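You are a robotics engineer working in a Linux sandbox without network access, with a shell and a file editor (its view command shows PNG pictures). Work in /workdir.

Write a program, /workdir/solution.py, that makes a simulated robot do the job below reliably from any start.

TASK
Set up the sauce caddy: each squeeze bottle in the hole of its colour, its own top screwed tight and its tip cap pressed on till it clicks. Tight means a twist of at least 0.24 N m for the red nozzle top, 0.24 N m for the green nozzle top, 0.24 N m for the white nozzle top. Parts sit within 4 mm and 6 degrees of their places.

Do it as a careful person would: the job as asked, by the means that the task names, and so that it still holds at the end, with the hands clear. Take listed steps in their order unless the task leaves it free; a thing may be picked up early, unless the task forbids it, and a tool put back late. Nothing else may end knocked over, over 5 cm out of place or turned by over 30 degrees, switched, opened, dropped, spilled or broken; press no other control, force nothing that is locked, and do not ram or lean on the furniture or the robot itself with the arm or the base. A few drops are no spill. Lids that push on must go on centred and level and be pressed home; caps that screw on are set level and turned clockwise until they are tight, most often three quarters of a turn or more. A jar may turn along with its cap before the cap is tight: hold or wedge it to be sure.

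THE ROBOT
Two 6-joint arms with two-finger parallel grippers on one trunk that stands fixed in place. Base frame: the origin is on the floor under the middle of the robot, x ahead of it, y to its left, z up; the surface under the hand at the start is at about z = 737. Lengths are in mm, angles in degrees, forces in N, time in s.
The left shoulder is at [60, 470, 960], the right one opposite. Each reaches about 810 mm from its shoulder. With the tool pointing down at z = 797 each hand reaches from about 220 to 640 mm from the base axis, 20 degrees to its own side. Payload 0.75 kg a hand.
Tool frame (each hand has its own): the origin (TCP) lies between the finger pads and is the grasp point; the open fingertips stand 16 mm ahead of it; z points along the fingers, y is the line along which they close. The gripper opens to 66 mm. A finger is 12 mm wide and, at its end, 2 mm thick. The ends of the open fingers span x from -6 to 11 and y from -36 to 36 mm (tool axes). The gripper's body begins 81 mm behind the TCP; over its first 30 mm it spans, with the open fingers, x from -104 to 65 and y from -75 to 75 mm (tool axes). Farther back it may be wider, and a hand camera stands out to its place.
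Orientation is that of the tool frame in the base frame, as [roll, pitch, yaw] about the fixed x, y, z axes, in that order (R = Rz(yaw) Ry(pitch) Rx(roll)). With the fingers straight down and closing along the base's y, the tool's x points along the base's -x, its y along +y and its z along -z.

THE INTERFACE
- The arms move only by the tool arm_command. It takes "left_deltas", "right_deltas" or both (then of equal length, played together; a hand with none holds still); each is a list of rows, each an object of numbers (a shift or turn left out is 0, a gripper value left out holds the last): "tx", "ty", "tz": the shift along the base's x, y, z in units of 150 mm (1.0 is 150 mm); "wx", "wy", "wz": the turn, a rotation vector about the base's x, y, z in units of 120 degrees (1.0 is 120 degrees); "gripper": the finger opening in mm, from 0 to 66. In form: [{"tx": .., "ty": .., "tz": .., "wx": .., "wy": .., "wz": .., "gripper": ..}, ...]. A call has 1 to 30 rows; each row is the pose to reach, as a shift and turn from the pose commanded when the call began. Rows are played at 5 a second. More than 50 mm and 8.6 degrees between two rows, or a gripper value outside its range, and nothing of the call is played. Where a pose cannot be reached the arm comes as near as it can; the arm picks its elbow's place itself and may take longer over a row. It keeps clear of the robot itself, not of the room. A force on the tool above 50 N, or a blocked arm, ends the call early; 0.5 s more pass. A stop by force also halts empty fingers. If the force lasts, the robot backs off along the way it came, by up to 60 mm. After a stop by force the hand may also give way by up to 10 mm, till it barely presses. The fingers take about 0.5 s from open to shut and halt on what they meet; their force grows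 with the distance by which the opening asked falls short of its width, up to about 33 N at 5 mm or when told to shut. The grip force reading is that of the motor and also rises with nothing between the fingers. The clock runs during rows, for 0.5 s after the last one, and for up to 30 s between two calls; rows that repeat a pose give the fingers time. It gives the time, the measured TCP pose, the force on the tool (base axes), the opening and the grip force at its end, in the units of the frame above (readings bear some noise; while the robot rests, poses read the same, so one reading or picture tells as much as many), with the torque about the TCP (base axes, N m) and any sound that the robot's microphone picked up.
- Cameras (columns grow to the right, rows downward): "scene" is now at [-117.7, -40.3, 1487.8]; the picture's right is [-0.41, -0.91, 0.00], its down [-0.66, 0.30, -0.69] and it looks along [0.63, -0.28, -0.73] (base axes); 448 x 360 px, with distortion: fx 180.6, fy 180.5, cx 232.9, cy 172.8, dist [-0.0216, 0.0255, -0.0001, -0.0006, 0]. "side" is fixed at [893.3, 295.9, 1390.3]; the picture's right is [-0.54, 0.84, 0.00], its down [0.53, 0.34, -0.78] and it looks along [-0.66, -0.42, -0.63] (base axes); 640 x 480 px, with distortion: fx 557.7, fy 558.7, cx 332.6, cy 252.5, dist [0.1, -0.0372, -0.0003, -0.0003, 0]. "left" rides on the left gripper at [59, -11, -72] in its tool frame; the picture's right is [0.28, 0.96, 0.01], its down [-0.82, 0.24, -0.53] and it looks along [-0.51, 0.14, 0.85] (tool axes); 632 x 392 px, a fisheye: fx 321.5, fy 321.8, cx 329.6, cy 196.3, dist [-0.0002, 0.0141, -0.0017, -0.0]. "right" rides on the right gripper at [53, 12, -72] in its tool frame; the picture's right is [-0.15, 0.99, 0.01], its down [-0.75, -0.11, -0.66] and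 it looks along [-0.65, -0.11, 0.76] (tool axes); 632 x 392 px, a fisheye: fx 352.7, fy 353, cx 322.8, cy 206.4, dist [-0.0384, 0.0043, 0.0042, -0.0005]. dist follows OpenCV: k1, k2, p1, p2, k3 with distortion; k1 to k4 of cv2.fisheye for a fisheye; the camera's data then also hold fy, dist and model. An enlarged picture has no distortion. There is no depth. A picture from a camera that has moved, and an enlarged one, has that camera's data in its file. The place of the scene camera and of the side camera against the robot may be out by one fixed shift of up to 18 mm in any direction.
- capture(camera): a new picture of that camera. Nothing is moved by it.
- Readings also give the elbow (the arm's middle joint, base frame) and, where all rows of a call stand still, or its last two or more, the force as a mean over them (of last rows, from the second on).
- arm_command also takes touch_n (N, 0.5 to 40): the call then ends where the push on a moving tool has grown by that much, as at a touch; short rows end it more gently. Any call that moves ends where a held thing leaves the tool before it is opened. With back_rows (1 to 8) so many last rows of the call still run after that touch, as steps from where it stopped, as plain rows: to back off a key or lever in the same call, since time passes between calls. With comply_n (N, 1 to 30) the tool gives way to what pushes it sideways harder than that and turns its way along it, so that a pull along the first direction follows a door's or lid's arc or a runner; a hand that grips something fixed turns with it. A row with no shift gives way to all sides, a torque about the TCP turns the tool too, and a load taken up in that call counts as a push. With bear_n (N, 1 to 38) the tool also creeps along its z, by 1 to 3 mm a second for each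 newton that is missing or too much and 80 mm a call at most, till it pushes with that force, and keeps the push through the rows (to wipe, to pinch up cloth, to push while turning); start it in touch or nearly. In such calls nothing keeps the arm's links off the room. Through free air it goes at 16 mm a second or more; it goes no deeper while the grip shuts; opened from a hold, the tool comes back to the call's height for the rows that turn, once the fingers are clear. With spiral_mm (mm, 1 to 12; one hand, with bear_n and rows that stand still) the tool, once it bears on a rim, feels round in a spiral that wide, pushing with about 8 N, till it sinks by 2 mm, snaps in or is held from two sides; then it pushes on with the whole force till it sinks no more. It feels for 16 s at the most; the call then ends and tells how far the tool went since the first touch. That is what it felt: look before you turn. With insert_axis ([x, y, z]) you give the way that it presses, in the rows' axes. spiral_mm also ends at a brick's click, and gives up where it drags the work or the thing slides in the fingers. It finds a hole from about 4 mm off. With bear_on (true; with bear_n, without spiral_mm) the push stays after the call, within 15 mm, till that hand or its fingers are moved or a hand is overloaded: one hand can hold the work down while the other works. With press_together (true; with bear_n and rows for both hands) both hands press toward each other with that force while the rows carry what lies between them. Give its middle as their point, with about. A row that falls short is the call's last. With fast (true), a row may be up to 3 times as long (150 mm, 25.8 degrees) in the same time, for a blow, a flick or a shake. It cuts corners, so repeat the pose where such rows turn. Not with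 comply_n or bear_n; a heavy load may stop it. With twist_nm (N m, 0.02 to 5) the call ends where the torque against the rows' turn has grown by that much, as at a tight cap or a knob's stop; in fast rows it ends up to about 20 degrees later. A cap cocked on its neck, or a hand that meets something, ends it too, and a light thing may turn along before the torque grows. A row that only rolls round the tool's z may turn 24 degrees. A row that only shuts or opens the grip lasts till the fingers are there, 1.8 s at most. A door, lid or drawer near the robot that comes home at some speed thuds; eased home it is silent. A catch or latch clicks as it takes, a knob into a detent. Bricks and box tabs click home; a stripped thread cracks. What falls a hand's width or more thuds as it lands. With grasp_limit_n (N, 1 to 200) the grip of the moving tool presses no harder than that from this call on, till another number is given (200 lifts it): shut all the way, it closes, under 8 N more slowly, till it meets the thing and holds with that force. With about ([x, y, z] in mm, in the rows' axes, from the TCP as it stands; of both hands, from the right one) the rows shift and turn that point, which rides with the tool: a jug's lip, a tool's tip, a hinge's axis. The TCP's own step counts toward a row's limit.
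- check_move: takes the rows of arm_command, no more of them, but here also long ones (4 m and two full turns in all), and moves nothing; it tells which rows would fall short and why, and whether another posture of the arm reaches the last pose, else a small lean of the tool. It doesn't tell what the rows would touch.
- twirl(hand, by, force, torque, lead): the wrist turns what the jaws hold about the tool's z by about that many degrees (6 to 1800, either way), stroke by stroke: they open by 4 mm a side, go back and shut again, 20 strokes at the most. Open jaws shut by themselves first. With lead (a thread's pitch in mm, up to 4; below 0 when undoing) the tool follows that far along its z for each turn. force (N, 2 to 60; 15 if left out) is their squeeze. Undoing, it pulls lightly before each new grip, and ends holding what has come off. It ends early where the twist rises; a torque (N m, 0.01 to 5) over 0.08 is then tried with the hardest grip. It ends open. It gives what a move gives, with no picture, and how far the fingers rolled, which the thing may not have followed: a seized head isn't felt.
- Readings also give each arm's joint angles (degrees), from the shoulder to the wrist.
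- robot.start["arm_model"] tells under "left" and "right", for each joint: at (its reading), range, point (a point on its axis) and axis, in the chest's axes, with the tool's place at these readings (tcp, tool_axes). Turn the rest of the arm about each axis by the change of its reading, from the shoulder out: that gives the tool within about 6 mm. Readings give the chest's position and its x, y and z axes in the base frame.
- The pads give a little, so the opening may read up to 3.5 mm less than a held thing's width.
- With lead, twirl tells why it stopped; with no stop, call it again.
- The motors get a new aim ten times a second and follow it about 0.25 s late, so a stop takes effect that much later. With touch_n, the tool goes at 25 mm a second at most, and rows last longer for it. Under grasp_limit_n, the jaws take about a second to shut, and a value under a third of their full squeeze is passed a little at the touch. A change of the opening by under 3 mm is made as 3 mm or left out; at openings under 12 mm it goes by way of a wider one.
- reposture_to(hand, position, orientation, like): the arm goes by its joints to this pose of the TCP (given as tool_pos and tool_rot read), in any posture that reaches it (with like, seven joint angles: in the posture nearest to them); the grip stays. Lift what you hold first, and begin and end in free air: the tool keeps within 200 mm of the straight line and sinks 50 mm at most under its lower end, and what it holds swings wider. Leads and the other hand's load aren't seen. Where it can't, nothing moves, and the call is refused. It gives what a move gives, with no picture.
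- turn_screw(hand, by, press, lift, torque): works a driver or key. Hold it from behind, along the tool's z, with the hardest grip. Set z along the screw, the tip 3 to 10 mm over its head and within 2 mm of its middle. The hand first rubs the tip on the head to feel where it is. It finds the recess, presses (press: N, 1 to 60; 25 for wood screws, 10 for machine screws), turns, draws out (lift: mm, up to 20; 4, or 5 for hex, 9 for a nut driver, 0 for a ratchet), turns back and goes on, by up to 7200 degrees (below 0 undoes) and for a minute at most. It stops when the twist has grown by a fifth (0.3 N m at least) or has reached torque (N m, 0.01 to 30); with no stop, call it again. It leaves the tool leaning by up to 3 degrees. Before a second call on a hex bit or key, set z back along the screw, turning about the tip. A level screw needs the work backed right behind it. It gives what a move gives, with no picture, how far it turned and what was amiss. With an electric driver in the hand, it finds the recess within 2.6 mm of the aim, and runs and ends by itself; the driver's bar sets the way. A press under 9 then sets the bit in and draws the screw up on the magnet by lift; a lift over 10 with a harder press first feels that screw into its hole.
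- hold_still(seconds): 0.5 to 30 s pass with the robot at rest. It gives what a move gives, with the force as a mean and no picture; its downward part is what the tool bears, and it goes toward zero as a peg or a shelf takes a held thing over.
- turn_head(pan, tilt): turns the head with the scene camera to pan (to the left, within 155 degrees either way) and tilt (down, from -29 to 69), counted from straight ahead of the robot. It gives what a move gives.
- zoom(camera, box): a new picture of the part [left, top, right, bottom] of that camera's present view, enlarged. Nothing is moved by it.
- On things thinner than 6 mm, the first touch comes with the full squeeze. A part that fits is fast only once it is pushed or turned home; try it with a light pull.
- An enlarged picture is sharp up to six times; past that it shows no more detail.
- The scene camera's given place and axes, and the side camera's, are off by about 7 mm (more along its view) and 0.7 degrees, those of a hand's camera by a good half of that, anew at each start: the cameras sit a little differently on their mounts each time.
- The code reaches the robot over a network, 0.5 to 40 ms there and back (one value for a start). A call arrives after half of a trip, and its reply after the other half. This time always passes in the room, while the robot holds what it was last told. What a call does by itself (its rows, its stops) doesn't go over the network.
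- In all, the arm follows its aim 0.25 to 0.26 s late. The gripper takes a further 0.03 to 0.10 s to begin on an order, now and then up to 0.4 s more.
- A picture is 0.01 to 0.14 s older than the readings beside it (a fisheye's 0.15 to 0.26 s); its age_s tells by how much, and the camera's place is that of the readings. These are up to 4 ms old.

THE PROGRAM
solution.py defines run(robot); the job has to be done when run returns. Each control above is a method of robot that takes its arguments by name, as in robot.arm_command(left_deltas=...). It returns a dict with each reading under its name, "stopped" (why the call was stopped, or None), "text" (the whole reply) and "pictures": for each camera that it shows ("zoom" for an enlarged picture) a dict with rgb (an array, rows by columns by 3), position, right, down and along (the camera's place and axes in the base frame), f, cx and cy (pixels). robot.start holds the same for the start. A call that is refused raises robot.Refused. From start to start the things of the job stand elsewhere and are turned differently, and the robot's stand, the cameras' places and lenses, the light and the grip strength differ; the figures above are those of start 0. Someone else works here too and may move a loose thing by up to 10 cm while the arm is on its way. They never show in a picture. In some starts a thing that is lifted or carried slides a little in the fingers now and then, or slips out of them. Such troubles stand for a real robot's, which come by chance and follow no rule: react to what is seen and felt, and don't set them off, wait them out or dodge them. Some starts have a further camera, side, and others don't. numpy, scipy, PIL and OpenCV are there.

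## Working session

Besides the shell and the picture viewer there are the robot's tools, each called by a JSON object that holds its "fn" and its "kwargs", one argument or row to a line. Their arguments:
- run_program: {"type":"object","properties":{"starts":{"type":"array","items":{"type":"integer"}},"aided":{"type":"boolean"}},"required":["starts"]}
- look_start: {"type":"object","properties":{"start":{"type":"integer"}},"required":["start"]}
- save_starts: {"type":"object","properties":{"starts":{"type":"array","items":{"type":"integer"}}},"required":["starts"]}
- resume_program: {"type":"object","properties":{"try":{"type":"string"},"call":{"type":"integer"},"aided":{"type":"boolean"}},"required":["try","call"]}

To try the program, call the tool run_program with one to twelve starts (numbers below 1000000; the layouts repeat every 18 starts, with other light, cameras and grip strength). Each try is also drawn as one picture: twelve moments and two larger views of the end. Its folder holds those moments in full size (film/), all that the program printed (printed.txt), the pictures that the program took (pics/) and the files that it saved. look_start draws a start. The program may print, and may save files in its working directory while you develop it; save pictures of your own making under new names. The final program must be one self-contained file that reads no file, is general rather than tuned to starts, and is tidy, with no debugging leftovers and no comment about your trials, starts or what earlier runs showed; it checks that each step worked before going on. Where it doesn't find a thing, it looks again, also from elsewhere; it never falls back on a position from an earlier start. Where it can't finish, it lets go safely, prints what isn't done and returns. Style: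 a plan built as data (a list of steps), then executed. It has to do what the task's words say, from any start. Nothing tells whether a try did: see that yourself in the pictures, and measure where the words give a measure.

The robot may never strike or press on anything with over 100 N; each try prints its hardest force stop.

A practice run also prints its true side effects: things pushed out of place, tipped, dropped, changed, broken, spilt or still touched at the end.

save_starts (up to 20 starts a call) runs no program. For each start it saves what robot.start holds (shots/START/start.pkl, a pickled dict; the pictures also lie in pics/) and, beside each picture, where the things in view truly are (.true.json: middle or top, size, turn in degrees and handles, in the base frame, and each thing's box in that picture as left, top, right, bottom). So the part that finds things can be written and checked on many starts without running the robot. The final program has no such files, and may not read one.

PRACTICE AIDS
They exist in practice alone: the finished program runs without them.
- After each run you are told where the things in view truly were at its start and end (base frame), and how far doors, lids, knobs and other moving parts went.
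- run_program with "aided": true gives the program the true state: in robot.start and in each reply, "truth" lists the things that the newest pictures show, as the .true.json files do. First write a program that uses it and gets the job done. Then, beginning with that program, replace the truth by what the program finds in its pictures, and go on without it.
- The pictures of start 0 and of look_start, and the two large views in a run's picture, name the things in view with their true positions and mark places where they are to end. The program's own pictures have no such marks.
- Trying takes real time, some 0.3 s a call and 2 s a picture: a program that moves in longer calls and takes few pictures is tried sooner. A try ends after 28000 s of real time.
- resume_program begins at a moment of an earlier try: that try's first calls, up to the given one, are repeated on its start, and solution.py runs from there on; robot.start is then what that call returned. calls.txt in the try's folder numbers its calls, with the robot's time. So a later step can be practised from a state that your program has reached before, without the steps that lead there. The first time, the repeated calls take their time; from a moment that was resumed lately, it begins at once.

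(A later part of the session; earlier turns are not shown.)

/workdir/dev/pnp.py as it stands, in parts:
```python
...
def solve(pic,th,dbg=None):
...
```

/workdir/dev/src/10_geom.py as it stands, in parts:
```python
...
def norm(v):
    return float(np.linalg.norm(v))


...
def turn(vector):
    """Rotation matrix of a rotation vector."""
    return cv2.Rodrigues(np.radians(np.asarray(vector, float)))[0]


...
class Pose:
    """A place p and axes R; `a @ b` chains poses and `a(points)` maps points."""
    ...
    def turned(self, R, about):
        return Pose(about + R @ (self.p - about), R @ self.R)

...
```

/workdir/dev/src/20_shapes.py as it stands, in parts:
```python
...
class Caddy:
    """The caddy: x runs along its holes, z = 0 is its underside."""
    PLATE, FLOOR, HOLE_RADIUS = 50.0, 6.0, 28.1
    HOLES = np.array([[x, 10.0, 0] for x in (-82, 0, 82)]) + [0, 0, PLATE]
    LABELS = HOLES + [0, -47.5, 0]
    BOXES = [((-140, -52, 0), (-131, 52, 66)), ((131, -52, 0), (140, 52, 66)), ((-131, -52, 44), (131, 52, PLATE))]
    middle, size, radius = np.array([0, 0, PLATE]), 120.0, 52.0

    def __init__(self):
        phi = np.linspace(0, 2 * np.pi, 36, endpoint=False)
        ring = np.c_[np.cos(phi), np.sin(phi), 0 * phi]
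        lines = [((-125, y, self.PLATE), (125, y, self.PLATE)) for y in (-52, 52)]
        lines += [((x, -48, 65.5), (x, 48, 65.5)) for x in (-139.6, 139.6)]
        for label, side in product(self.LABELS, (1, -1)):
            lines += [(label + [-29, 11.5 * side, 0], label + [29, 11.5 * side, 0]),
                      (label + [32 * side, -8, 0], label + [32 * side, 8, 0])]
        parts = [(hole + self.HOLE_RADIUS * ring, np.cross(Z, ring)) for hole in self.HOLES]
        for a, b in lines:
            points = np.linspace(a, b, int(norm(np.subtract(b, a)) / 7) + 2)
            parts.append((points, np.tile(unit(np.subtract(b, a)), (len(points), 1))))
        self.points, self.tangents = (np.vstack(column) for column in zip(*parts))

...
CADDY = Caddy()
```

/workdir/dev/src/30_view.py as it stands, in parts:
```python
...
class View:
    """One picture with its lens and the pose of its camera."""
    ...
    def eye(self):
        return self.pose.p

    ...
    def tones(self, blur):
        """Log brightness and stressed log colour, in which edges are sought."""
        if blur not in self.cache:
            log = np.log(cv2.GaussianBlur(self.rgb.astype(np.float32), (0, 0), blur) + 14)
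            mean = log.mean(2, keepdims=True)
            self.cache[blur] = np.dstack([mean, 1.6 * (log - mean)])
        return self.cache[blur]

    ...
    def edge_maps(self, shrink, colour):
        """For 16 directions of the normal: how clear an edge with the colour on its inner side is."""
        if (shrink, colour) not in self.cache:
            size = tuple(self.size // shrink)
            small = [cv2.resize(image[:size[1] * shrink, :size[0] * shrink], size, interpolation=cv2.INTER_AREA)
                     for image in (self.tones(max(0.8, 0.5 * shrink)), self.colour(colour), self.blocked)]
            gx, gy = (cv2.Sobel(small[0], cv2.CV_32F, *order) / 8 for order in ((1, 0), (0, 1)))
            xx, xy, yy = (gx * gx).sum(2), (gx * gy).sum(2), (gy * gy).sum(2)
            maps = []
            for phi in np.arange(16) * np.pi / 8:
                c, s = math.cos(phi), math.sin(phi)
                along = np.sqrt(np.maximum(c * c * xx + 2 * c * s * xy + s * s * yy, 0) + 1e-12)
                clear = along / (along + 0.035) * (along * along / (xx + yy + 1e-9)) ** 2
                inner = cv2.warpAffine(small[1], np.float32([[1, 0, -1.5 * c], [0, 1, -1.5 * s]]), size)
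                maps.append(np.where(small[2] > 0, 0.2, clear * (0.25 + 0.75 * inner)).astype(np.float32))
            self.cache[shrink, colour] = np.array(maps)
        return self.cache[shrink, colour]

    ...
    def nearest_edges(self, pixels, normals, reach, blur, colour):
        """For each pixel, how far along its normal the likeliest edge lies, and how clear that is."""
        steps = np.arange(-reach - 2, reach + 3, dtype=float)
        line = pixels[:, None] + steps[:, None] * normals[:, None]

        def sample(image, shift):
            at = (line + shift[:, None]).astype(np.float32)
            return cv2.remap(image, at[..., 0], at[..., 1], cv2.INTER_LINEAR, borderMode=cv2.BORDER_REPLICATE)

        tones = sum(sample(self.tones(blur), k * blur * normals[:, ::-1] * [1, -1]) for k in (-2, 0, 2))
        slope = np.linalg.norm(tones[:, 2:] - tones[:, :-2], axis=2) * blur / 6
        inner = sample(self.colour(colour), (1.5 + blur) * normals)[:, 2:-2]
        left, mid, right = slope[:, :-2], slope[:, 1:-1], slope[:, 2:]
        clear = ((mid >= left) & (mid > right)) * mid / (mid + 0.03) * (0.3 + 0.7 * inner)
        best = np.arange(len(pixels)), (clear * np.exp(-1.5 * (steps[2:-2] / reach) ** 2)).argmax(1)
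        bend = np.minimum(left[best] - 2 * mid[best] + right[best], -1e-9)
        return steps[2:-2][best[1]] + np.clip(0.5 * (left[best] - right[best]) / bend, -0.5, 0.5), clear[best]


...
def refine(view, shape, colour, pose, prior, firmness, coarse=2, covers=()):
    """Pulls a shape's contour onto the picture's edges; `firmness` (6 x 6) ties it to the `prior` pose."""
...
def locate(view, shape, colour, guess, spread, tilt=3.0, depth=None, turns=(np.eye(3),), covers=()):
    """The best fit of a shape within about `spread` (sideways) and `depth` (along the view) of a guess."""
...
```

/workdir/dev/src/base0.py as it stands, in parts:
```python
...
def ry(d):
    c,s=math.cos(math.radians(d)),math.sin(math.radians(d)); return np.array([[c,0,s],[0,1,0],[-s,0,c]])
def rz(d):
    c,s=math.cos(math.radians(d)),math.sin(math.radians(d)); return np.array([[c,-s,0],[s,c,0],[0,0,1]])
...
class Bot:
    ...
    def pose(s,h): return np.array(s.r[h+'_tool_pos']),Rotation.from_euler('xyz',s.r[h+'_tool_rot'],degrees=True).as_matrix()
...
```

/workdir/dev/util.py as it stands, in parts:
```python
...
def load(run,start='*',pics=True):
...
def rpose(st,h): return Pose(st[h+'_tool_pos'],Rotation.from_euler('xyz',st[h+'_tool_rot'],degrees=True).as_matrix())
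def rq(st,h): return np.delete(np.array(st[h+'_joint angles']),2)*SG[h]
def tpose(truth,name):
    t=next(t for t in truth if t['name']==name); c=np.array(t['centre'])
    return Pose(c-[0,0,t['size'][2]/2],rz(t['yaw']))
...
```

```bash
cd /workdir && python3 - <<'EOF'
import re
p='dev/src/30_view.py'; s=open(p).read()
s=s.replace('''        """Log brightness and stressed log colour, in which edges are sought."""
        if blur not in self.cache:
            log = np.log(cv2.GaussianBlur(self.rgb.astype(np.float32), (0, 0), blur) + 14)
            mean = log.mean(2, keepdims=True)
            self.cache[blur] = np.dstack([mean, 1.6 * (log - mean)])
''','''        """Brightness and stressed colour, in which edges are sought."""
        if blur not in self.cache:
            light = cv2.GaussianBlur((self.rgb.astype(np.float32) / 128) ** 1.6, (0, 0), blur)
            mean = light.mean(2, keepdims=True)
            self.cache[blur] = np.dstack([mean + 0.06, 1.6 * (light - mean)])
''')
s=s.replace('''            gx, gy = (cv2.Sobel(small[0], cv2.CV_32F, *order) / 8 for order in ((1, 0), (0, 1)))
''','''            gx, gy = (cv2.Sobel(small[0], cv2.CV_32F, *order) / small[0][..., :1] / 12 for order in ((1, 0), (0, 1)))
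''')
s=s.replace('''        slope = np.linalg.norm(tones[:, 2:] - tones[:, :-2], axis=2) * blur / 6
''','''        slope = np.linalg.norm(tones[:, 2:] - tones[:, :-2], axis=2) * blur
''')
s=s.replace('''mid / (mid + 0.03) * (0.3''','''mid / (mid + 0.09 * tones[:, 2:-2, 0]) * (0.3''')
open(p,'w').write(s)
p='dev/src/20_shapes.py'; s=open(p).read()
s=s.replace("PLATE, FLOOR, HOLE_RADIUS = 50.0, 6.0, 28.1","PLATE, FLOOR, HOLE_RADIUS = 51.0, 6.0, 28.05").replace("[0, -47.5, 0]","[0, -46.8, 0.7]").replace("(x, -48, 65.5), (x, 48, 65.5)) for x in (-139.6, 139.6)","(x, -48, 65.6), (x, 48, 65.6)) for x in (-139.5, 139.5)")
open(p,'w').write(s)
EOF
cat > dev/c3.py <<'EOF'
exec(open('/workdir/dev/util.py').read())
data=[]
for s in range(4):
    L=load(5,s); cad=tpose(L[0][2]['truth'],'wooden sauce caddy'); prev={}
    for i,(n,kw,r) in enumerate(L):
        if n=='capture' and kw['camera']!='scene' and L[min(i+1,len(L)-1)][0]!='zoom':
            h=kw['camera']; v=View(r['pictures'][h])
            try: cad=tpose(r['truth'],'wooden sauce caddy')
            except StopIteration: pass
            f=locate(v,CADDY,None,cad,60,tilt=5,depth=30,turns=[rz(a) for a in(0,-4,4)])
            f=refine(v,CADDY,None,f.pose,f.pose,np.eye(6)*1e-3,1)
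            tcp=rpose(r['state'],h); pq=[rq(x[2]['state'],h) for x in L[:i] if x[0]=='arm_command' and h+'_deltas' in x[1]]
            q=rq(r['state'],h); pq=next(x for x in pq[::-1] if np.abs(x-q).max()>.5)
            data.append(dict(s=s,h=h,i=i,score=f.score,q=q,pq=pq,tcp=(tcp.p,tcp.R),cam=(v.pose.p,v.pose.R),fit=(f.pose.p,f.pose.R),info=f.info,cad=(cad.p,cad.R)))
pickle.dump(data,open('dev/armdata.pkl','wb')); print(len(data),np.sort([d['score'] for d in data])[:12])
EOF
python3 dev/c3.py
cat > dev/c4.py <<'EOF'
exec(open('/workdir/dev/util.py').read())
data=[d for d in pickle.load(open('dev/armdata.pkl','rb')) if d['score']>.55]
SH={'left':np.array([60.,470,960]),'right':np.array([60.,-470,960])}
def chain(h,q):
    R1=rz(q[0]); Ru=R1@ry(q[1]); e=SH[h]+Ru@[60,0,300.]; Rf=Ru@ry(q[2]); w=e+300*Rf[:,2]; R3=Rf@rz(q[3]); R=R3@ry(q[4])@rz(q[5]); p=w+199.7*R[:,2]
    return Pose(p,R),np.array([SH[h],SH[h],e,w,w,w]),np.array([Z,R1[:,1],R1[:,1],Rf[:,2],R3[:,1],R[:,2]])
def grav(h,q):
    P,o,a=chain(h,q); m=[(.79,(o[1]+o[2])/2+.2*(o[2]-o[1]),1),(.32+.41,(o[2]+o[3])/2+.1*(o[3]-o[2]),2),(.115,P([0,0,-160]),4),(.42+.17,P([0,0,-105]),5)]
    return np.array([sum(mm*9.81e-3*np.cross(c-o[j],-Z)@a[j] for mm,c,k in m if k>=j) for j in range(6)])
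for d in data:
    d['g']=grav(d['h'],d['q']); d['L']=np.linalg.cholesky(np.linalg.inv(np.linalg.inv(d['info'])+np.diag([.2,.2,.2,.05,.05,.05])**2)).T; d['dir']=np.clip((d['q']-d['pq'])/2,-1,1)
    for k in('tcp','cam','fit','cad'): d[k]=Pose(*d[k])
def P_(y): return Pose(y[:3],turn(y[3:]))
def run(feat,label,show=False):
  tot=[]
  for s in range(4):
   for h in('left','right'):
    D=[d for d in data if d['s']==s and d['h']==h]
    if len(D)<10: continue
    sd=np.r_[[3]*6,[4]*3,[1]*3,[.5]*3,.3,np.concatenate([f[1] for f in feat]+[[]])]
    def pred(y,d):
        dq=y[:6].copy(); o=16; extra=Pose(); base=Pose()
        for fn,sg in feat:
            a=fn(y[o:o+len(sg)],d); o+=len(sg)
            if isinstance(a,Pose): base=a
            else: dq+=a
        t=base@chain(h,d['q']+dq)[0]@chain(h,d['q'])[0].inv@d['tcp']
        cam=t@d['tcp'].inv@d['cam']@P_(y[6:12]); cad=Pose(d['cad'].p+y[12:15],rz(y[15])@d['cad'].R)
        seen=d['cam']@cam.inv@cad; m=CADDY.middle
        return Pose(seen(m),seen.R).gap(Pose(d['fit'](m),d['fit'].R))
    r=least_squares(lambda y:np.concatenate([d['L']@pred(y,d) for d in D]+[y/sd]),np.zeros(len(sd)),loss='soft_l1',f_scale=2)
    E=np.array([pred(r.x,d) for d in D]); tot.append(np.sqrt((E**2).mean(0)))
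    if show: print(s,h,'off',r.x[:6],'mount',r.x[6:12],'cad',r.x[12:16],'x',r.x[16:],'rms',tot[-1])
  print(label,np.mean(tot,0))
sag=(lambda y,d:np.r_[0,y*d['g'][1:5],0],[1,1,3,3])
back=(lambda y,d:y*d['dir'],[.5]*6)
gsign=(lambda y,d:np.r_[0,0,0,y*np.tanh(d['g'][3:5]/.05),0],[1,1])
base=(lambda y,d:Pose(y[:3],turn(np.r_[y[3:],0])),[5,5,5,1,1])
gain=(lambda y,d:y*(d['q']-[0,30,60,0,70,0])/100,[1]*6)
sin=(lambda y,d:y[:6]*np.sin(np.radians(d['q']))+y[6:]*np.cos(np.radians(d['q'])),[.5]*12)
if __name__=='__main__':
    run([],'offsets',1); run([sag],'sag',1); run([sag,back],'sag+back',1); run([sag,back,gsign],'+gsign'); run([sag,back,gain],'+gain'); run([sag,back,base],'+base');run([sag,back,sin],'+sin')
EOF
python3 dev/c4.py
```

```text
143 [0.48 0.49 0.51 0.53 0.54 0.55 0.55 0.57 0.59 0.62 0.63 0.63]
0 right off [ 2.22  0.69 -0.18 -4.9  -2.27  5.2 ] mount [ -0.33   0.04 -13.26   0.13  -0.54   0.24] cad [ 2.21  0.89 -0.5   0.35] x [] rms [0.5  0.48 0.61 0.71 0.66 0.72]
1 left off [-0.67  0.49 -0.67  1.16 -0.27 -0.21] mount [ 2.1  -0.69 -2.   -0.29  0.26  0.08] cad [ 1.04 -1.08  0.36  0.21] x [] rms [0.57 0.73 0.63 0.41 0.27 0.17]
1 right off [ 0.86  0.31 -0.31 -2.86  1.26 -0.16] mount [-1.43  1.07  2.8   0.29 -0.01  0.15] cad [-1.29 -2.34  0.34  0.25] x [] rms [0.87 0.76 0.9  0.2  0.36 0.13]
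2 left off [-0.98  0.35 -0.01  2.74 -0.34 -0.47] mount [ 0.27 -0.17 -2.12  0.03  0.19  0.08] cad [-0.3   0.4   0.01 -0.42] x [] rms [0.61 0.7  0.88 0.32 0.73 0.17]
2 right off [ 0.46  0.48 -0.58  0.65 -2.    2.52] mount [ 1.28  2.31 -1.59 -0.11 -0.33  0.08] cad [2.01 5.22 0.12 0.19] x [] rms [0.74 0.81 1.45 0.57 0.65 0.33]
3 left off [ 1.53 -0.16 -0.22 -4.02  1.04 -1.33] mount [ 1.64 -1.8  -5.65 -0.11  0.08 -0.09] cad [ 0.27 -0.37  0.18  0.32] x [] rms [0.52 0.85 0.85 0.4  0.29 0.21]
3 right off [ 0.64  0.43 -0.56 -1.77  0.39 -0.55] mount [-0.3   3.33 10.87 -0.32 -0.04 -0.21] cad [0.27 0.19 0.13 0.14] x [] rms [0.45 0.42 0.55 0.2  0.28 0.17]
offsets [0.61 0.68 0.84 0.4  0.46 0.27]
0 right off [ 2.28  0.21  0.12 -4.92 -2.38  5.27] mount [ -0.29   0.83 -13.94   0.15  -0.57   0.26] cad [ 1.27  0.68 -0.09  0.32] x [ 0.05 -0.   -0.19 -0.62] rms [0.48 0.49 0.59 0.69 0.68 0.73]
1 left off [-0.67 -0.29 -1.24  1.17 -0.34 -0.19] mount [ 2.09 -1.96 -0.27 -0.33  0.29  0.1 ] cad [ 0.32 -0.36  0.21  0.19] x [ 0.03  0.32  0.68 -0.06] rms [0.49 0.68 0.63 0.42 0.22 0.17]
1 right off [ 0.9   0.45  0.23 -2.85  1.25 -0.28] mount [-1.72 -0.69  5.44  0.25  0.01  0.2 ] cad [-0.8  -1.18 -0.23  0.32] x [-0.04 -0.18  0.83  0.72] rms [0.81 0.69 0.85 0.2  0.35 0.11]
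2 left off [-0.99  0.55 -0.43  2.76 -0.28 -0.45] mount [ 0.15 -0.32 -1.78  0.06  0.21  0.11] cad [-0.14  0.26 -0.12 -0.46] x [-0.03  0.1   0.25 -0.06] rms [0.58 0.67 0.91 0.31 0.7  0.17]
2 right off [ 0.42  0.45 -1.37  0.67 -1.94  2.52] mount [ 1.31  2.62 -2.15 -0.14 -0.33  0.08] cad [1.93 4.49 0.22 0.18] x [ 0.01  0.24 -0.13 -0.41] rms [0.74 0.82 1.5  0.58 0.67 0.35]
3 left off [ 1.51 -0.37  0.49 -3.97  1.04 -1.41] mount [ 1.4  -2.03 -5.55 -0.12  0.08 -0.01] cad [-0.02 -0.07  0.13  0.29] x [ 0.01 -0.17  0.21  0.07] rms [0.56 0.9  0.82 0.44 0.3  0.22]
3 right off [ 0.67  0.3  -0.93 -1.79  0.41 -0.51] mount [-0.    2.85 11.6  -0.32 -0.11 -0.22] cad [ 0.2   0.14 -0.11  0.09] x [-0.    0.14  0.3  -0.15] rms [0.41 0.42 0.56 0.2  0.26 0.16]
sag [0.58 0.67 0.84 0.41 0.46 0.27]
0 right off [ 2.29  0.21  0.16 -4.93 -2.4   5.33] mount [ -0.36   1.04 -14.02   0.18  -0.54   0.22] cad [ 1.25  0.67 -0.08  0.32] x [ 0.05 -0.   -0.25 -0.81  0.    0.02 -0.01 -0.02 -0.01 -0.1 ] rms [0.48 0.48 0.64 0.68 0.67 0.76]
1 left off [-0.68 -0.35 -1.18  1.18 -0.4  -0.22] mount [ 2.33 -1.96  0.13 -0.28  0.24  0.13] cad [ 0.33 -0.37  0.26  0.16] x [ 0.03  0.34  0.61 -0.11 -0.    0.01 -0.06 -0.05 -0.09 -0.02] rms [0.39 0.62 0.62 0.41 0.2  0.17]
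1 right off [ 0.94  0.34  0.62 -2.89  1.09 -0.18] mount [-2.15 -1.08  6.16  0.31  0.17  0.11] cad [-0.51 -0.75 -0.05  0.43] x [-0.04 -0.27  0.71  1.25 -0.03 -0.01 -0.1  -0.11 -0.11 -0.1 ] rms [0.47 0.5  0.76 0.18 0.36 0.09]
2 left off [-1.    0.36  0.03  2.76 -0.35 -0.57] mount [ 0.41 -0.77 -1.22  0.05  0.13  0.11] cad [-0.04  0.15 -0.22 -0.39] x [-0.01 -0.01  0.18  0.04 -0.02 -0.01 -0.01 -0.07 -0.05 -0.1 ] rms [0.51 0.51 0.82 0.33 0.68 0.12]
2 right off [ 0.41  0.51 -0.19  0.74 -1.9   2.68] mount [ 1.44  3.47 -3.14 -0.08 -0.37  0.13] cad [1.53 4.24 0.18 0.01] x [ 0.01 -0.11 -0.36 -0.5   0.04 -0.09 -0.04  0.04 -0.03 -0.16] rms [0.71 0.77 1.54 0.55 0.74 0.32]
3 left off [ 1.55 -0.11  0.25 -4.03  1.11 -1.2 ] mount [ 1.29 -2.99 -5.38 -0.28  0.16 -0.06] cad [ 0.29 -0.37  0.03  0.23] x [-0.01 -0.15  0.15  0.04 -0.02 -0.06 -0.12 -0.07 -0.07 -0.05] rms [0.36 0.69 0.84 0.37 0.3  0.21]
3 right off [ 0.66  0.27 -0.64 -1.8   0.36 -0.54] mount [ 0.24  3.3  11.53 -0.27 -0.12 -0.26] cad [ 0.32  0.23 -0.07  0.15] x [ 0.01  0.05  0.13 -0.   -0.02 -0.05 -0.08 -0.06 -0.05 -0.01] rms [0.35 0.41 0.44 0.17 0.22 0.15]
sag+back [0.47 0.57 0.81 0.38 0.45 0.26]
+gsign [0.49 0.55 0.83 0.39 0.47 0.26]
+gain [0.48 0.54 0.78 0.4  0.45 0.27]
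+base [0.48 0.52 0.79 0.31 0.31 0.23]
+sin [0.46 0.53 0.77 0.4  0.45 0.27]
```

```bash
cd /workdir && cat > dev/c5.py <<'EOF'
__name__='x'; exec(open('/workdir/dev/c4.py').read().replace("    if show: print(","    if show==2 and (s,h) in[(0,'right'),(2,'right'),(2,'left')]:\n        for d,e in zip(D,E): print('   ',d['i'],'%.2f'%d['score'],e,d['q'])\n    if show: print("))
tilt=(lambda y,d:Pose().turned(turn(np.r_[y,0]),d['cad'].p),[1,1])
back1=(lambda y,d:y*d['dir']*[.3,.3,1,1,1,1],[.2])
run([tilt,back1],'tilt',2)
run([base,back1],'base',1)
EOF
python3 dev/c5.py
```

```text
    45 0.76 [-0.02  0.29 -0.36 -0.02 -0.06  0.06] [51.1 14.6 94.9 -7.3 64.2 -8.9]
    47 0.80 [-0.76  1.01  0.76  0.15  0.18 -0.2 ] [ 64.6  50.1  35.2 -28.   98.2 128.8]
    49 0.77 [-0.46 -0.58  0.31  0.46  0.42 -0.07] [ 47.5  28.7  53.9 -10.4  88.3 153.3]
    51 0.77 [ 0.14  0.29  0.13  0.2  -0.06  0.2 ] [ 46.8  24.7  77.4  -9.   74.9 110.6]
    54 0.78 [-0.11  0.06  0.21  0.11 -0.13  0.17] [ 46.4  22.1  78.6  -8.8  74.3 109.9]
    58 0.71 [-0.16  0.58 -0.59  0.19  0.4   0.06] [17.8 12.8 81.4 23.4 84.1 10. ]
    62 0.76 [0.33 0.37 0.98 0.45 0.02 0.08] [ 54.   24.1  70.   -8.8  85.1 137.9]
    65 0.77 [-0.31  0.02  1.01  0.15  0.01  0.19] [ 53.6  21.5  71.2  -8.3  84.2 138.2]
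    68 0.76 [ 0.19 -0.14 -0.23 -0.22  0.02 -0.18] [ 70.9  -8.4 132.9 -71.5  48.4  -5. ]
    71 0.75 [-0.98  0.64 -0.36  0.07  0.62 -0.06] [ 33.2  27.1  52.3   4.8  90.2 140.2]
    74 0.67 [ 0.24 -0.12  0.17  0.06  0.28 -0.04] [ 31.8  23.5  76.5   1.6  81.8 -86.9]
    76 0.83 [ 0.57  0.03 -0.2  -0.29 -0.3  -0.13] [ 64.3  23.2  81.4 -29.1  69.3  26.2]
    79 0.81 [ 0.34  0.24 -0.66 -0.29 -0.27 -0.19] [ 64.5  22.   82.2 -29.2  68.8  26.3]
    81 0.76 [-0.01 -0.24  0.1  -0.16  0.17  0.27] [  46.3   51.9   16.3    0.   106.3 -129.2]
    84 0.77 [ 0.46  0.25 -1.12  0.07  0.2   0.07] [ 12.3   3.6 101.1  41.7  67.2   4.3]
    86 0.55 [ 1.35 -0.93 -0.94  2.73 -1.03  3.06] [ 66.8  48.6  38.  -32.4  94.4  60.7]
    88 0.75 [ 0.3   0.01  0.36 -0.16  0.13 -0.03] [ 40.7  47.5  40.    1.5  98.5 -71.8]
    91 0.73 [ 0.14 -0.04  0.37 -0.21  0.42  0.06] [ 40.7  44.5  41.7   1.3  98.3 -72.4]
0 right off [ 2.15  0.56 -0.13 -4.87 -2.32  5.25] mount [ -0.5   -0.19 -12.43   0.19  -0.5    0.22] cad [ 2.59  0.98 -0.37  0.27] x [-0.28 -0.42 -0.02] rms [0.51 0.44 0.59 0.68 0.36 0.73]
1 left off [-0.71  0.42 -0.54  1.2  -0.31 -0.24] mount [ 2.39 -0.45 -1.43 -0.2   0.17  0.18] cad [ 0.51 -0.56  0.05  0.21] x [-0.46 -0.08 -0.08] rms [0.42 0.63 0.48 0.15 0.2  0.14]
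1 right off [ 0.91  0.16 -0.17 -2.93  1.19 -0.12] mount [-1.91  0.74  3.43  0.34  0.14  0.11] cad [-1.14 -2.13  0.43  0.36] x [ 0.09  0.09 -0.11] rms [0.54 0.48 0.74 0.17 0.34 0.1 ]
    21 0.82 [-0.36  1.21  1.87  0.34  0.16 -0.  ] [ -21.4   -9.7  129.7  -86.1   28.1 -152.2]
    24 0.82 [ 0.21 -0.02  0.15  0.2  -0.09 -0.06] [-29.1  43.   42.  -13.3  94.2  71.7]
    26 0.75 [-0.64  0.01  0.56 -0.05  0.34 -0.07] [-45.6  15.4 104.4  39.7  25.9  76.4]
    28 0.77 [-1.3   0.29  1.86  0.63  0.71  0.03] [-40.7  40.2  23.6   3.9 114.   41.7]
    30 0.78 [ 0.22  0.15  0.07 -0.01  0.03  0.07] [-51.3  37.5  50.6   4.2  87.4 -38.1]
    32 0.75 [ 0.27 -0.63  0.95 -0.62 -0.03  0.02] [ -36.5   39.8   35.8  -13.4   97.4 -153.7]
    35 0.77 [ 0.08  0.06  0.46  0.07 -0.41 -0.01] [-37.8  50.5  30.1   2.5  96.3 131.9]
    37 0.83 [-0.14 -0.07 -0.01 -0.12  0.11 -0.02] [-58.2  17.3  93.2  26.7  49.8 -50.5]
    40 0.83 [-0.02  0.6  -0.72 -0.02  0.18  0.07] [-58.4  14.8  94.3  26.7  49.4 -50.5]
    42 0.79 [-1.03  0.36  1.52  0.4   0.36  0.14] [-63.    7.3  95.3  27.   66.1  59.4]
    44 0.82 [ 0.51  0.14  0.25  0.41 -0.09  0.15] [-38.5  35.9  39.1   4.3 102.6 -43.3]
    46 0.84 [ 0.33  0.38  0.32  0.17  0.14 -0.12] [-40.6  20.1  85.1   0.9  47.1  58.8]
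    48 0.73 [-0.69  0.43  0.07  0.24  0.16  0.04] [-40.8  32.6  56.3   3.2  88.2  63.4]
    51 0.71 [-0.09  0.83  1.12  0.13  0.08  0.  ] [-41.1  35.1  54.9   3.7  89.4  63.9]
    53 0.72 [ 0.69 -0.8  -0.28  0.05 -0.05  0.04] [-76.5  18.7  89.6  57.3  67.1 105.3]
    56 0.82 [ 0.32  0.01 -0.34  0.05 -0.02  0.24] [-43.6  15.3  87.3  -4.   61.2 -72.1]
    58 0.77 [ 0.37  0.09  0.21  0.17 -0.08  0.01] [-40.   12.8  88.7  -5.8  50.9 -93.6]
    61 0.70 [-0.16 -0.06 -0.7   0.18  0.13 -0.36] [-37.   28.5  45.3   1.9  81.7 117.9]
    64 0.70 [-0.34 -0.17 -0.3   0.06 -0.04  0.02] [-36.5  30.7  44.2   2.2  82.7 118.4]
2 left off [-0.9   0.14  0.14  2.68 -0.43 -0.71] mount [ 0.33 -0.83 -0.94  0.06  0.11  0.11] cad [-0.14  0.2   0.04 -0.22] x [ 0.47 -0.59 -0.08] rms [0.52 0.47 0.84 0.28 0.24 0.12]
    76 0.71 [ 0.93  0.88 -1.04 -0.56 -0.17 -0.05] [47.2 40.9 45.7  7.9 79.3 43.1]
    79 0.55 [ 0.58  0.48 -2.98  0.42  0.34  0.07] [  51.4   41.4   33.1   -6.    86.  -134. ]
    81 0.63 [-0.18  0.24  0.01  0.07 -0.23 -0.02] [ 30.8  24.3  77.8  36.6  55.6 -87.2]
    83 0.66 [ 1.3  -0.6  -0.75 -0.4  -1.19 -0.11] [ 46.1  45.1  32.4   9.6  82.  -64.5]
    86 0.67 [ 2.09  2.22  3.71  0.41 -1.19  0.01] [ 46.4  48.1  30.7   9.4  82.9 -64. ]
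    88 0.70 [-0.71  0.07  0.71 -0.35  0.52 -0.38] [33.5 20.  87.6 41.7 44.3 45.1]
    93 0.57 [ 0.07  0.76 -0.43  0.35  1.07  0.43] [  46.2   36.6   64.8   -3.4   48.4 -149.1]
    95 0.59 [-0.73  1.61 -2.8   0.93  0.62 -0.13] [  38.7   29.4   66.8   22.7   44.  -124.6]
    100 0.78 [-1.17 -0.01  1.24 -0.98  0.06 -0.37] [33.8 43.8 25.7 17.3 94.  20. ]
    102 0.68 [-0.54 -0.6   0.04  0.11  0.55 -0.03] [ 49.2  42.5  34.3   7.9  82.4 119.9]
    108 0.77 [ 1.48  0.28 -1.24 -0.03 -0.34 -0.59] [ 68.6  30.4  69.5 -41.3  69.3  70.8]
    111 0.81 [ 0.93  0.55 -1.17  0.31 -0.23  0.25] [ 68.9  28.   71.2 -41.8  69.3  71.7]
    113 0.66 [ 0.32 -0.08 -0.82 -0.16 -0.77  0.02] [ 66.7  29.6  59.6 -19.9  81.8  17.2]
    116 0.65 [-0.23 -0.49  0.65  0.03 -0.13  0.35] [  67.2   46.8   42.8  -41.9   66.3 -161.2]
    119 0.73 [ 0.57 -0.44 -1.07 -0.18 -0.12 -0.16] [ 48.3   6.9 106.4 -12.3  15.9 142.4]
    121 0.71 [ 0.37 -0.59  0.16 -0.25  0.02  0.22] [ 61.2  16.   80.9 -13.   57.9  86.7]
    124 0.70 [ 1.02  0.08  0.43  0.23  0.06 -0.2 ] [ 61.6  18.1  80.3 -13.5  58.3  86.6]
2 right off [ 0.39  0.64 -0.69  0.64 -1.88  2.43] mount [ 1.44  3.32 -1.78 -0.   -0.36  0.03] cad [ 1.68  3.44 -0.25  0.12] x [ 0.52 -0.41 -0.02] rms [0.93 0.81 1.53 0.43 0.59 0.26]
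3 left off [ 1.5  -0.14 -0.27 -3.99  1.08 -1.01] mount [ 1.54 -1.8  -5.39 -0.09  0.15 -0.16] cad [ 0.25 -0.31  0.1   0.19] x [-0.37  0.21 -0.07] rms [0.33 0.68 0.81 0.21 0.23 0.14]
3 right off [ 0.63  0.38 -0.51 -1.76  0.36 -0.51] mount [-0.09  3.48 11.24 -0.28 -0.06 -0.26] cad [0.24 0.17 0.07 0.13] x [-0.03 -0.13 -0.05] rms [0.4  0.4  0.52 0.18 0.22 0.14]
tilt [0.52 0.56 0.79 0.3  0.31 0.23]
0 right off [ 1.76  0.69 -0.17 -4.86 -2.45  5.2 ] mount [ -0.56  -0.32 -11.68   0.29  -0.52   0.25] cad [ 0.01  0.03  0.01 -0.06] x [-1.25 -2.81 -1.11 -0.3  -0.34 -0.03] rms [0.49 0.47 0.6  0.7  0.34 0.74]
1 left off [-0.96 -0.08 -0.44  1.22 -0.35 -0.27] mount [ 2.37 -0.84 -0.56 -0.18  0.18  0.18] cad [ 0.03 -0.02  0.01 -0.01] x [-3.15  2.04 -1.47 -0.13  0.24 -0.08] rms [0.4  0.63 0.49 0.2  0.17 0.14]
1 right off [ 0.69 -0.28 -0.03 -2.92  1.31 -0.13] mount [-1.95  1.21  2.79  0.34  0.14  0.09] cad [ 0.02 -0.03  0.03  0.16] x [-2.06  3.36 -3.66 -0.08  0.14 -0.11] rms [0.47 0.5  0.7  0.15 0.33 0.1 ]
2 left off [-0.48  0.18  0.14  2.68 -0.43 -0.68] mount [ 0.35 -0.87 -1.11  0.04  0.1   0.12] cad [-0.04 -0.02  0.04  0.15] x [ 4.07  1.56 -4.92  0.41 -0.52 -0.08] rms [0.52 0.47 0.84 0.26 0.28 0.12]
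2 right off [ 0.32  0.43 -0.64  0.6  -2.11  2.45] mount [ 1.76  1.26 -0.28 -0.14 -0.38  0.02] cad [0.04 0.02 0.01 0.06] x [-4.05 -2.08 -1.25  0.23 -0.06 -0.04] rms [0.72 0.74 1.48 0.48 0.62 0.31]
3 left off [ 1.22 -0.5  -0.24 -3.98  1.09 -1.11] mount [ 1.55 -2.09 -5.03 -0.09  0.12 -0.1 ] cad [ 0.04 -0.02 -0.   -0.06] x [-4.17  2.14  0.4  -0.12  0.42 -0.07] rms [0.35 0.72 0.8  0.22 0.21 0.14]
3 right off [ 0.48  0.12 -0.47 -1.77  0.36 -0.52] mount [-0.    3.29 11.56 -0.28 -0.08 -0.26] cad [ 0.02  0.02  0.02 -0.  ] x [-2.3  -2.03 -2.21 -0.2   0.02 -0.05] rms [0.39 0.41 0.52 0.19 0.21 0.14]
base [0.48 0.56 0.78 0.31 0.31 0.24]
```

```bash
cd /workdir && cat > dev/f1.py <<'EOF'
__name__='x'; exec(open('/workdir/dev/c4.py').read())
def jac(h,q):
    P,o,a=chain(h,q); return np.c_[np.cross(a,P.p-o)*np.pi/180,a].T
def ikn(h,T,q):
    q=q.copy()
    for _ in range(8): q+=np.linalg.solve(jac(h,q),chain(h,q)[0].gap(T))
    return q
for s in range(4):
    L=load(5,s,False)
    for h in('left','right'):
        cmd=rpose(L[0][2]['state'],h); pq=rq(L[0][2]['state'],h); S=[];T=[];Dr=[];G=[]
        for n,kw,r in L[1:]:
            if n=='arm_command' and h+'_deltas' in kw:
                row=kw[h+'_deltas'][-1]; d=np.array([row.get(k,0) for k in('tx','ty','tz','wx','wy','wz')])
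                cmd=Pose(cmd.p+150*d[:3],turn(120*d[3:])@cmd.R); st=r['state']; q=ikn(h,rpose(st,h),rq(st,h)); qc=ikn(h,cmd,q)
                P,o,a=chain(h,q); F=np.array(st[h+'_force']); M=np.array(st[h+'_torque']); tau=np.cross(a,P.p-o)@F/1000+a@M
                S.append(qc-q); T.append(tau); Dr.append(q-pq); G.append(grav(h,q)); pq=q
                if s==1 and h=='left': print(S[-1],tau,Dr[-1].round(0),G[-1][1:5],r['stopped'])
        S,T,Dr,G=map(np.array,(S,T,Dr,G)); out=[];out2=[]
        for j in range(6):
            c=np.polyfit(T[:,j],S[:,j],1); out.append('%.2f/%.2f(%.2f)'%(c[0],c[1],np.std(np.polyval(c,T[:,j])-S[:,j])))
            m=abs(Dr[:,j])>2.5; A=np.c_[np.sign(Dr[m,j]),np.ones(m.sum())]; c=np.linalg.lstsq(A,T[m,j],rcond=None)[0]; out2.append('%.2f/%.2f(%.2f)'%(c[0],c[1],np.std(A@c-T[m,j])))
        print(s,h,'deg/Nm',*out); print('      fric',*out2)
EOF
python3 dev/f1.py
```

```text
0 left deg/Nm -0.22/-0.15(0.43) -0.28/-0.33(1.74) -0.13/1.51(1.12) -3.59/-0.64(2.77) 0.12/-1.63(1.30) -5.43/0.56(2.90)
      fric -0.20/-0.58(1.08) -0.01/0.22(1.48) -3.28/0.40(1.49) 0.08/0.01(0.14) 1.46/-0.31(2.31) -0.03/-0.02(0.04)
0 right deg/Nm -0.03/-0.43(0.86) -0.14/-1.11(2.63) 0.05/0.88(4.44) -1.12/-0.02(1.77) -0.06/-1.56(2.66) 57.63/-7.47(12.15)
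      fric -0.20/-0.15(0.98) 0.54/0.69(1.03) -3.47/0.09(1.03) 0.02/-0.00(0.32) 1.53/0.02(2.16) -0.03/0.01(0.03)
[-0.61 -1.5   1.74  1.08 -0.79 -0.26] [-0.23 -0.01 -2.98 -0.15 -2.07 -0.04] [ 52. -39.  32.  -1.   6.  62.] [ 2.46  3.27  0.01 -0.  ] None
[-0.44  2.11 -0.09  0.84 -0.92 -1.02] [ 0.29 -1.45 -1.83  0.16 -0.08  0.  ] [-24.  12.  20.   2. -34. -33.] [ 3.63  3.19 -0.    0.01] None
[-0.44  2.1  -0.1   0.84 -0.9  -1.02] [ 0.05 -1.53 -1.68  0.08  0.09  0.02] [-0.  0.  0.  0. -0. -0.] [ 3.63  3.19 -0.    0.01] None
[-0.48  2.04 -0.06  0.89 -0.97 -1.07] [ 0.1  -1.65 -1.87  0.09 -0.03  0.02] [ 0.  0. -0. -0.  0.  0.] [ 3.64  3.19 -0.    0.01] None
[-0.47  2.05 -0.09  0.89 -0.94 -1.06] [-0.01 -0.07 -0.4  -0.07 -0.03  0.02] [-0. -0.  0.  0. -0. -0.] [ 3.63  3.19 -0.    0.01] None
[ 0.62 -0.01  0.76 -2.41 -1.41  1.65] [-1.94  2.59  5.34  0.46  4.47  0.08] [   9.   43.  -69.  -28.   -2. -106.] [7.98 3.62 0.25 0.26] None
[ 0.15 -0.85  1.38 -7.06 -2.56  6.9 ] [ 0.85  0.32 -3.48 -0.2  -1.68 -0.04] [-12. -39.  71.  -0. -45. -28.] [4.27 3.46 0.1  0.34] None
[-0.5   0.51 -0.48  1.86 -0.92 -1.29] [-0.7   0.8   4.21  0.07  2.54 -0.06] [  5.  26. -36.  14.  24. 187.] [6.81 3.54 0.1  0.26] None
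[-0.43  0.33  0.19  1.68 -2.15 -1.4 ] [-0.5   1.33  4.74  0.15  2.81 -0.04] [ 1.  3. -4.  2.  2. 30.] [7.11 3.54 0.09 0.26] None
[-0.62  1.01 -1.5   0.88  0.54 -0.91] [-0.04  2.23  5.27  0.35  3.53  0.04] [ -7.   5. -17.   4.  32. -78.] [7.42 3.43 0.08 0.07] None
[-0.39  0.77 -1.01  0.72  0.25 -0.24] [0.08 2.22 5.47 0.1  3.88 0.04] [-4.  4. -5.  5.  6. -6.] [7.69 3.38 0.03 0.02] None
[ 0.06 -1.94  0.39  0.37 -0.47  0.32] [ 0.08 -0.75 -4.89 -0.19 -3.96 -0.03] [ 4. -2.  3. -5. -5.  5.] [7.59 3.41 0.07 0.05] None
[-0.45 -2.19  0.67  0.99 -1.24 -0.24] [ 1.12  0.49 -2.4  -0.15 -2.24  0.03] [ 12.  -9.  15. -26. -19.  57.] [7.   3.52 0.29 0.14] None
[-0.39  0.46 -0.57  0.55  0.05 -0.35] [-0.52  3.09  5.48  0.09  4.57  0.03] [ -4.  16. -37.  24.  32. -66.] [8.02 3.35 0.09 0.07] None
[-0.63 -1.98  0.42  1.12 -1.12 -0.58] [ 0.85 -0.49 -4.41  0.   -3.19 -0.01] [ -5. -12.  35.  -3. -25.  56.] [7.17 3.41 0.11 0.09] None
[-0.03  1.25 -2.24 -0.19  1.34 -0.11] [ 2.12  2.32  4.76 -0.38  4.33  0.03] [ -30.   15.  -33.   41.   23. -104.] [ 8.17  3.36 -0.29  0.05] None
[-0.15  0.94 -1.84 -0.35  1.16 -0.54] [ 2.41  2.03  4.26 -0.33  4.34  0.08] [-4.  5. -5.  5.  5. -4.] [ 8.38  3.3  -0.33  0.01] None
[ 0.32 -1.29 -1.55 -0.62  0.79  0.05] [-3.08 -1.2  -4.72 -0.04 -5.02 -0.04] [ 3. -2.  5. -5. -5.  4.] [ 8.3   3.35 -0.29  0.02] None
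[ 210.07  318.47 -840.28 -144.12  542.27  432.15] [-0.6  -1.11 -0.87 -0.09 -0.52 -0.07] [ 21.   8. -23. -24.  13. 104.] [ 8.52  3.17 -0.05  0.04] None
[ 23.01   7.7  -24.12 -23.17  11.02 119.27] [-1.08 -2.65 -5.75 -0.14 -5.29 -0.02] [  1.  -8.  19.  -1. -12.   7.] [ 8.27  3.36 -0.05  0.06] None
[11.57 -6.13  6.1  20.46 -4.48 96.02] [-0.76  0.29 -3.86  0.35 -2.76  0.  ] [ -10.  -20.   46.   20.  -44. -168.] [ 6.95  3.51 -0.19  0.21] None
[ 227.31  712.45  -37.19 -393.5  -205.78  318.69] [-0.17  0.54 -2.97  0.32 -1.48 -0.08] [  3. -27.  33.  10. -15. 186.] [ 4.38  3.48 -0.19  0.24] None
[  30.69    6.11  -21.64  315.13   22.22 -195.57] [-0.6   0.38 -3.19  0.29 -1.51 -0.08] [-1. -7.  9.  7. -5. 35.] [ 3.67  3.45 -0.18  0.23] None
[  15.11  100.98 -203.86   -4.39  119.6    82.67] [-1.05  1.39  4.48  0.28  2.81 -0.01] [ 21.  25. -50. -62.  26.  79.] [6.42 3.7  0.17 0.31] None
[  206.12 -5549.55 10668.36 -1155.18 -5001.46  3782.74] [-1.59  1.12  4.44  0.34  3.05  0.01] [ 4.  4. -4. -5.  5.  5.] [6.77 3.65 0.23 0.26] None
[ 14.73  34.02 -73.01   2.26  56.88 102.49] [ 1.67 -0.46 -4.44 -0.16 -3.2  -0.03] [-4. -2.  4.  5. -5. -5.] [6.61 3.69 0.18 0.3 ] None
[ 24.67 -11.98  10.9  -26.43 -11.04 133.95] [ 1.18  1.34  4.11 -0.52  3.01 -0.  ] [ -35.   15.  -12.   48.   20. -140.] [ 7.66  3.45 -0.26  0.08] None
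[ 14.68  14.6  -35.43   5.45  35.2  113.17] [ 0.43 -0.58 -4.6  -0.   -2.92  0.02] [ 24. -18.  23. -33. -23. 147.] [6.26 3.6  0.05 0.27] None
[ 15.64  22.68 -47.41  -0.34  38.53 122.47] [ 1.01  1.9   4.77 -0.15  2.86 -0.  ] [ -5.   4.  -9.  20.  11. -24.] [ 6.58  3.58 -0.12  0.21] None
[ 17.61 -11.22   4.38 -14.14  -2.35 117.34] [ 3.64  0.36  3.42 -1.19  3.3   0.02] [-33.  22. -11.  52.  21. -71.] [ 7.93  3.25 -0.52 -0.12] None
[ 17.67 -11.77   2.62 -14.49  -0.59 117.38] [ 1.72  1.89  2.21 -0.97  1.12 -0.02] [-0.  0. -5. -0.  3.  6.] [ 7.98  3.29 -0.53 -0.09] None
[ 32.76  14.46 -19.14 -18.9   -3.17 128.78] [-0.14  0.04 -2.83 -0.   -1.98 -0.02] [ 68. -59.  34. -64.  18. -75.] [ 2.51  3.22 -0.01 -0.02] None
1 left deg/Nm -9.58/28.15(59.99) -64.81/-106.30(977.29) 90.32/277.07(1834.16) -109.50/-50.81(216.46) -48.06/-124.76(867.68) 357.59/172.34(657.29)
      fric -0.82/0.16(1.14) 0.76/0.59(1.12) -3.94/0.20(1.35) -0.07/-0.01(0.35) 2.55/-0.23(1.85) -0.02/-0.01(0.03)
1 right deg/Nm -0.04/0.27(0.46) 0.16/-1.44(1.51) -0.04/1.10(1.28) 2.07/-0.62(1.47) 0.01/-1.42(1.21) 9.64/0.62(1.15)
      fric -0.25/-0.05(0.96) 0.62/0.55(1.09) -3.30/-0.14(1.45) 0.06/-0.01(0.21) 1.57/-0.76(2.49) -0.03/0.00(0.03)
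2 left deg/Nm 0.00/-0.21(0.34) -0.40/-1.28(1.63) 0.25/2.21(2.43) 4.70/0.13(2.03) -0.28/-1.80(1.85) 17.24/-0.30(1.99)
      fric 0.20/-0.31(0.66) 0.74/1.05(0.93) -3.31/0.53(1.00) 0.09/0.03(0.22) 1.93/0.20(1.73) -0.02/0.01(0.04)
2 right deg/Nm 0.05/0.14(0.30) 0.14/-1.54(1.75) -0.11/1.27(1.96) 0.24/0.08(1.09) 0.10/-1.43(1.78) -2.59/-0.11(1.11)
      fric 0.22/0.06(0.87) 0.56/0.62(1.17) -3.16/0.07(1.54) 0.10/0.02(0.22) 1.84/-0.15(2.30) -0.03/0.00(0.03)
3 left deg/Nm -0.09/-1.35(1.09) -0.04/0.17(3.11) -0.19/-0.87(5.68) -0.33/1.09(1.59) -0.03/-0.80(2.84) 30.27/-26.07(14.92)
      fric 0.21/-0.09(0.86) -0.09/0.42(1.37) -2.48/-0.09(1.82) 0.11/0.03(0.24) 0.45/0.06(2.52) -0.02/-0.00(0.04)
3 right deg/Nm -0.01/0.11(0.41) 0.37/-0.62(1.25) -0.24/0.08(1.36) 0.71/-0.37(1.82) 0.22/-0.29(1.35) 8.67/-0.97(1.88)
      fric 0.02/0.27(1.01) 0.39/0.44(1.04) -3.17/0.07(1.07) 0.02/-0.03(0.27) 1.77/0.19(1.70) -0.02/0.00(0.04)
```

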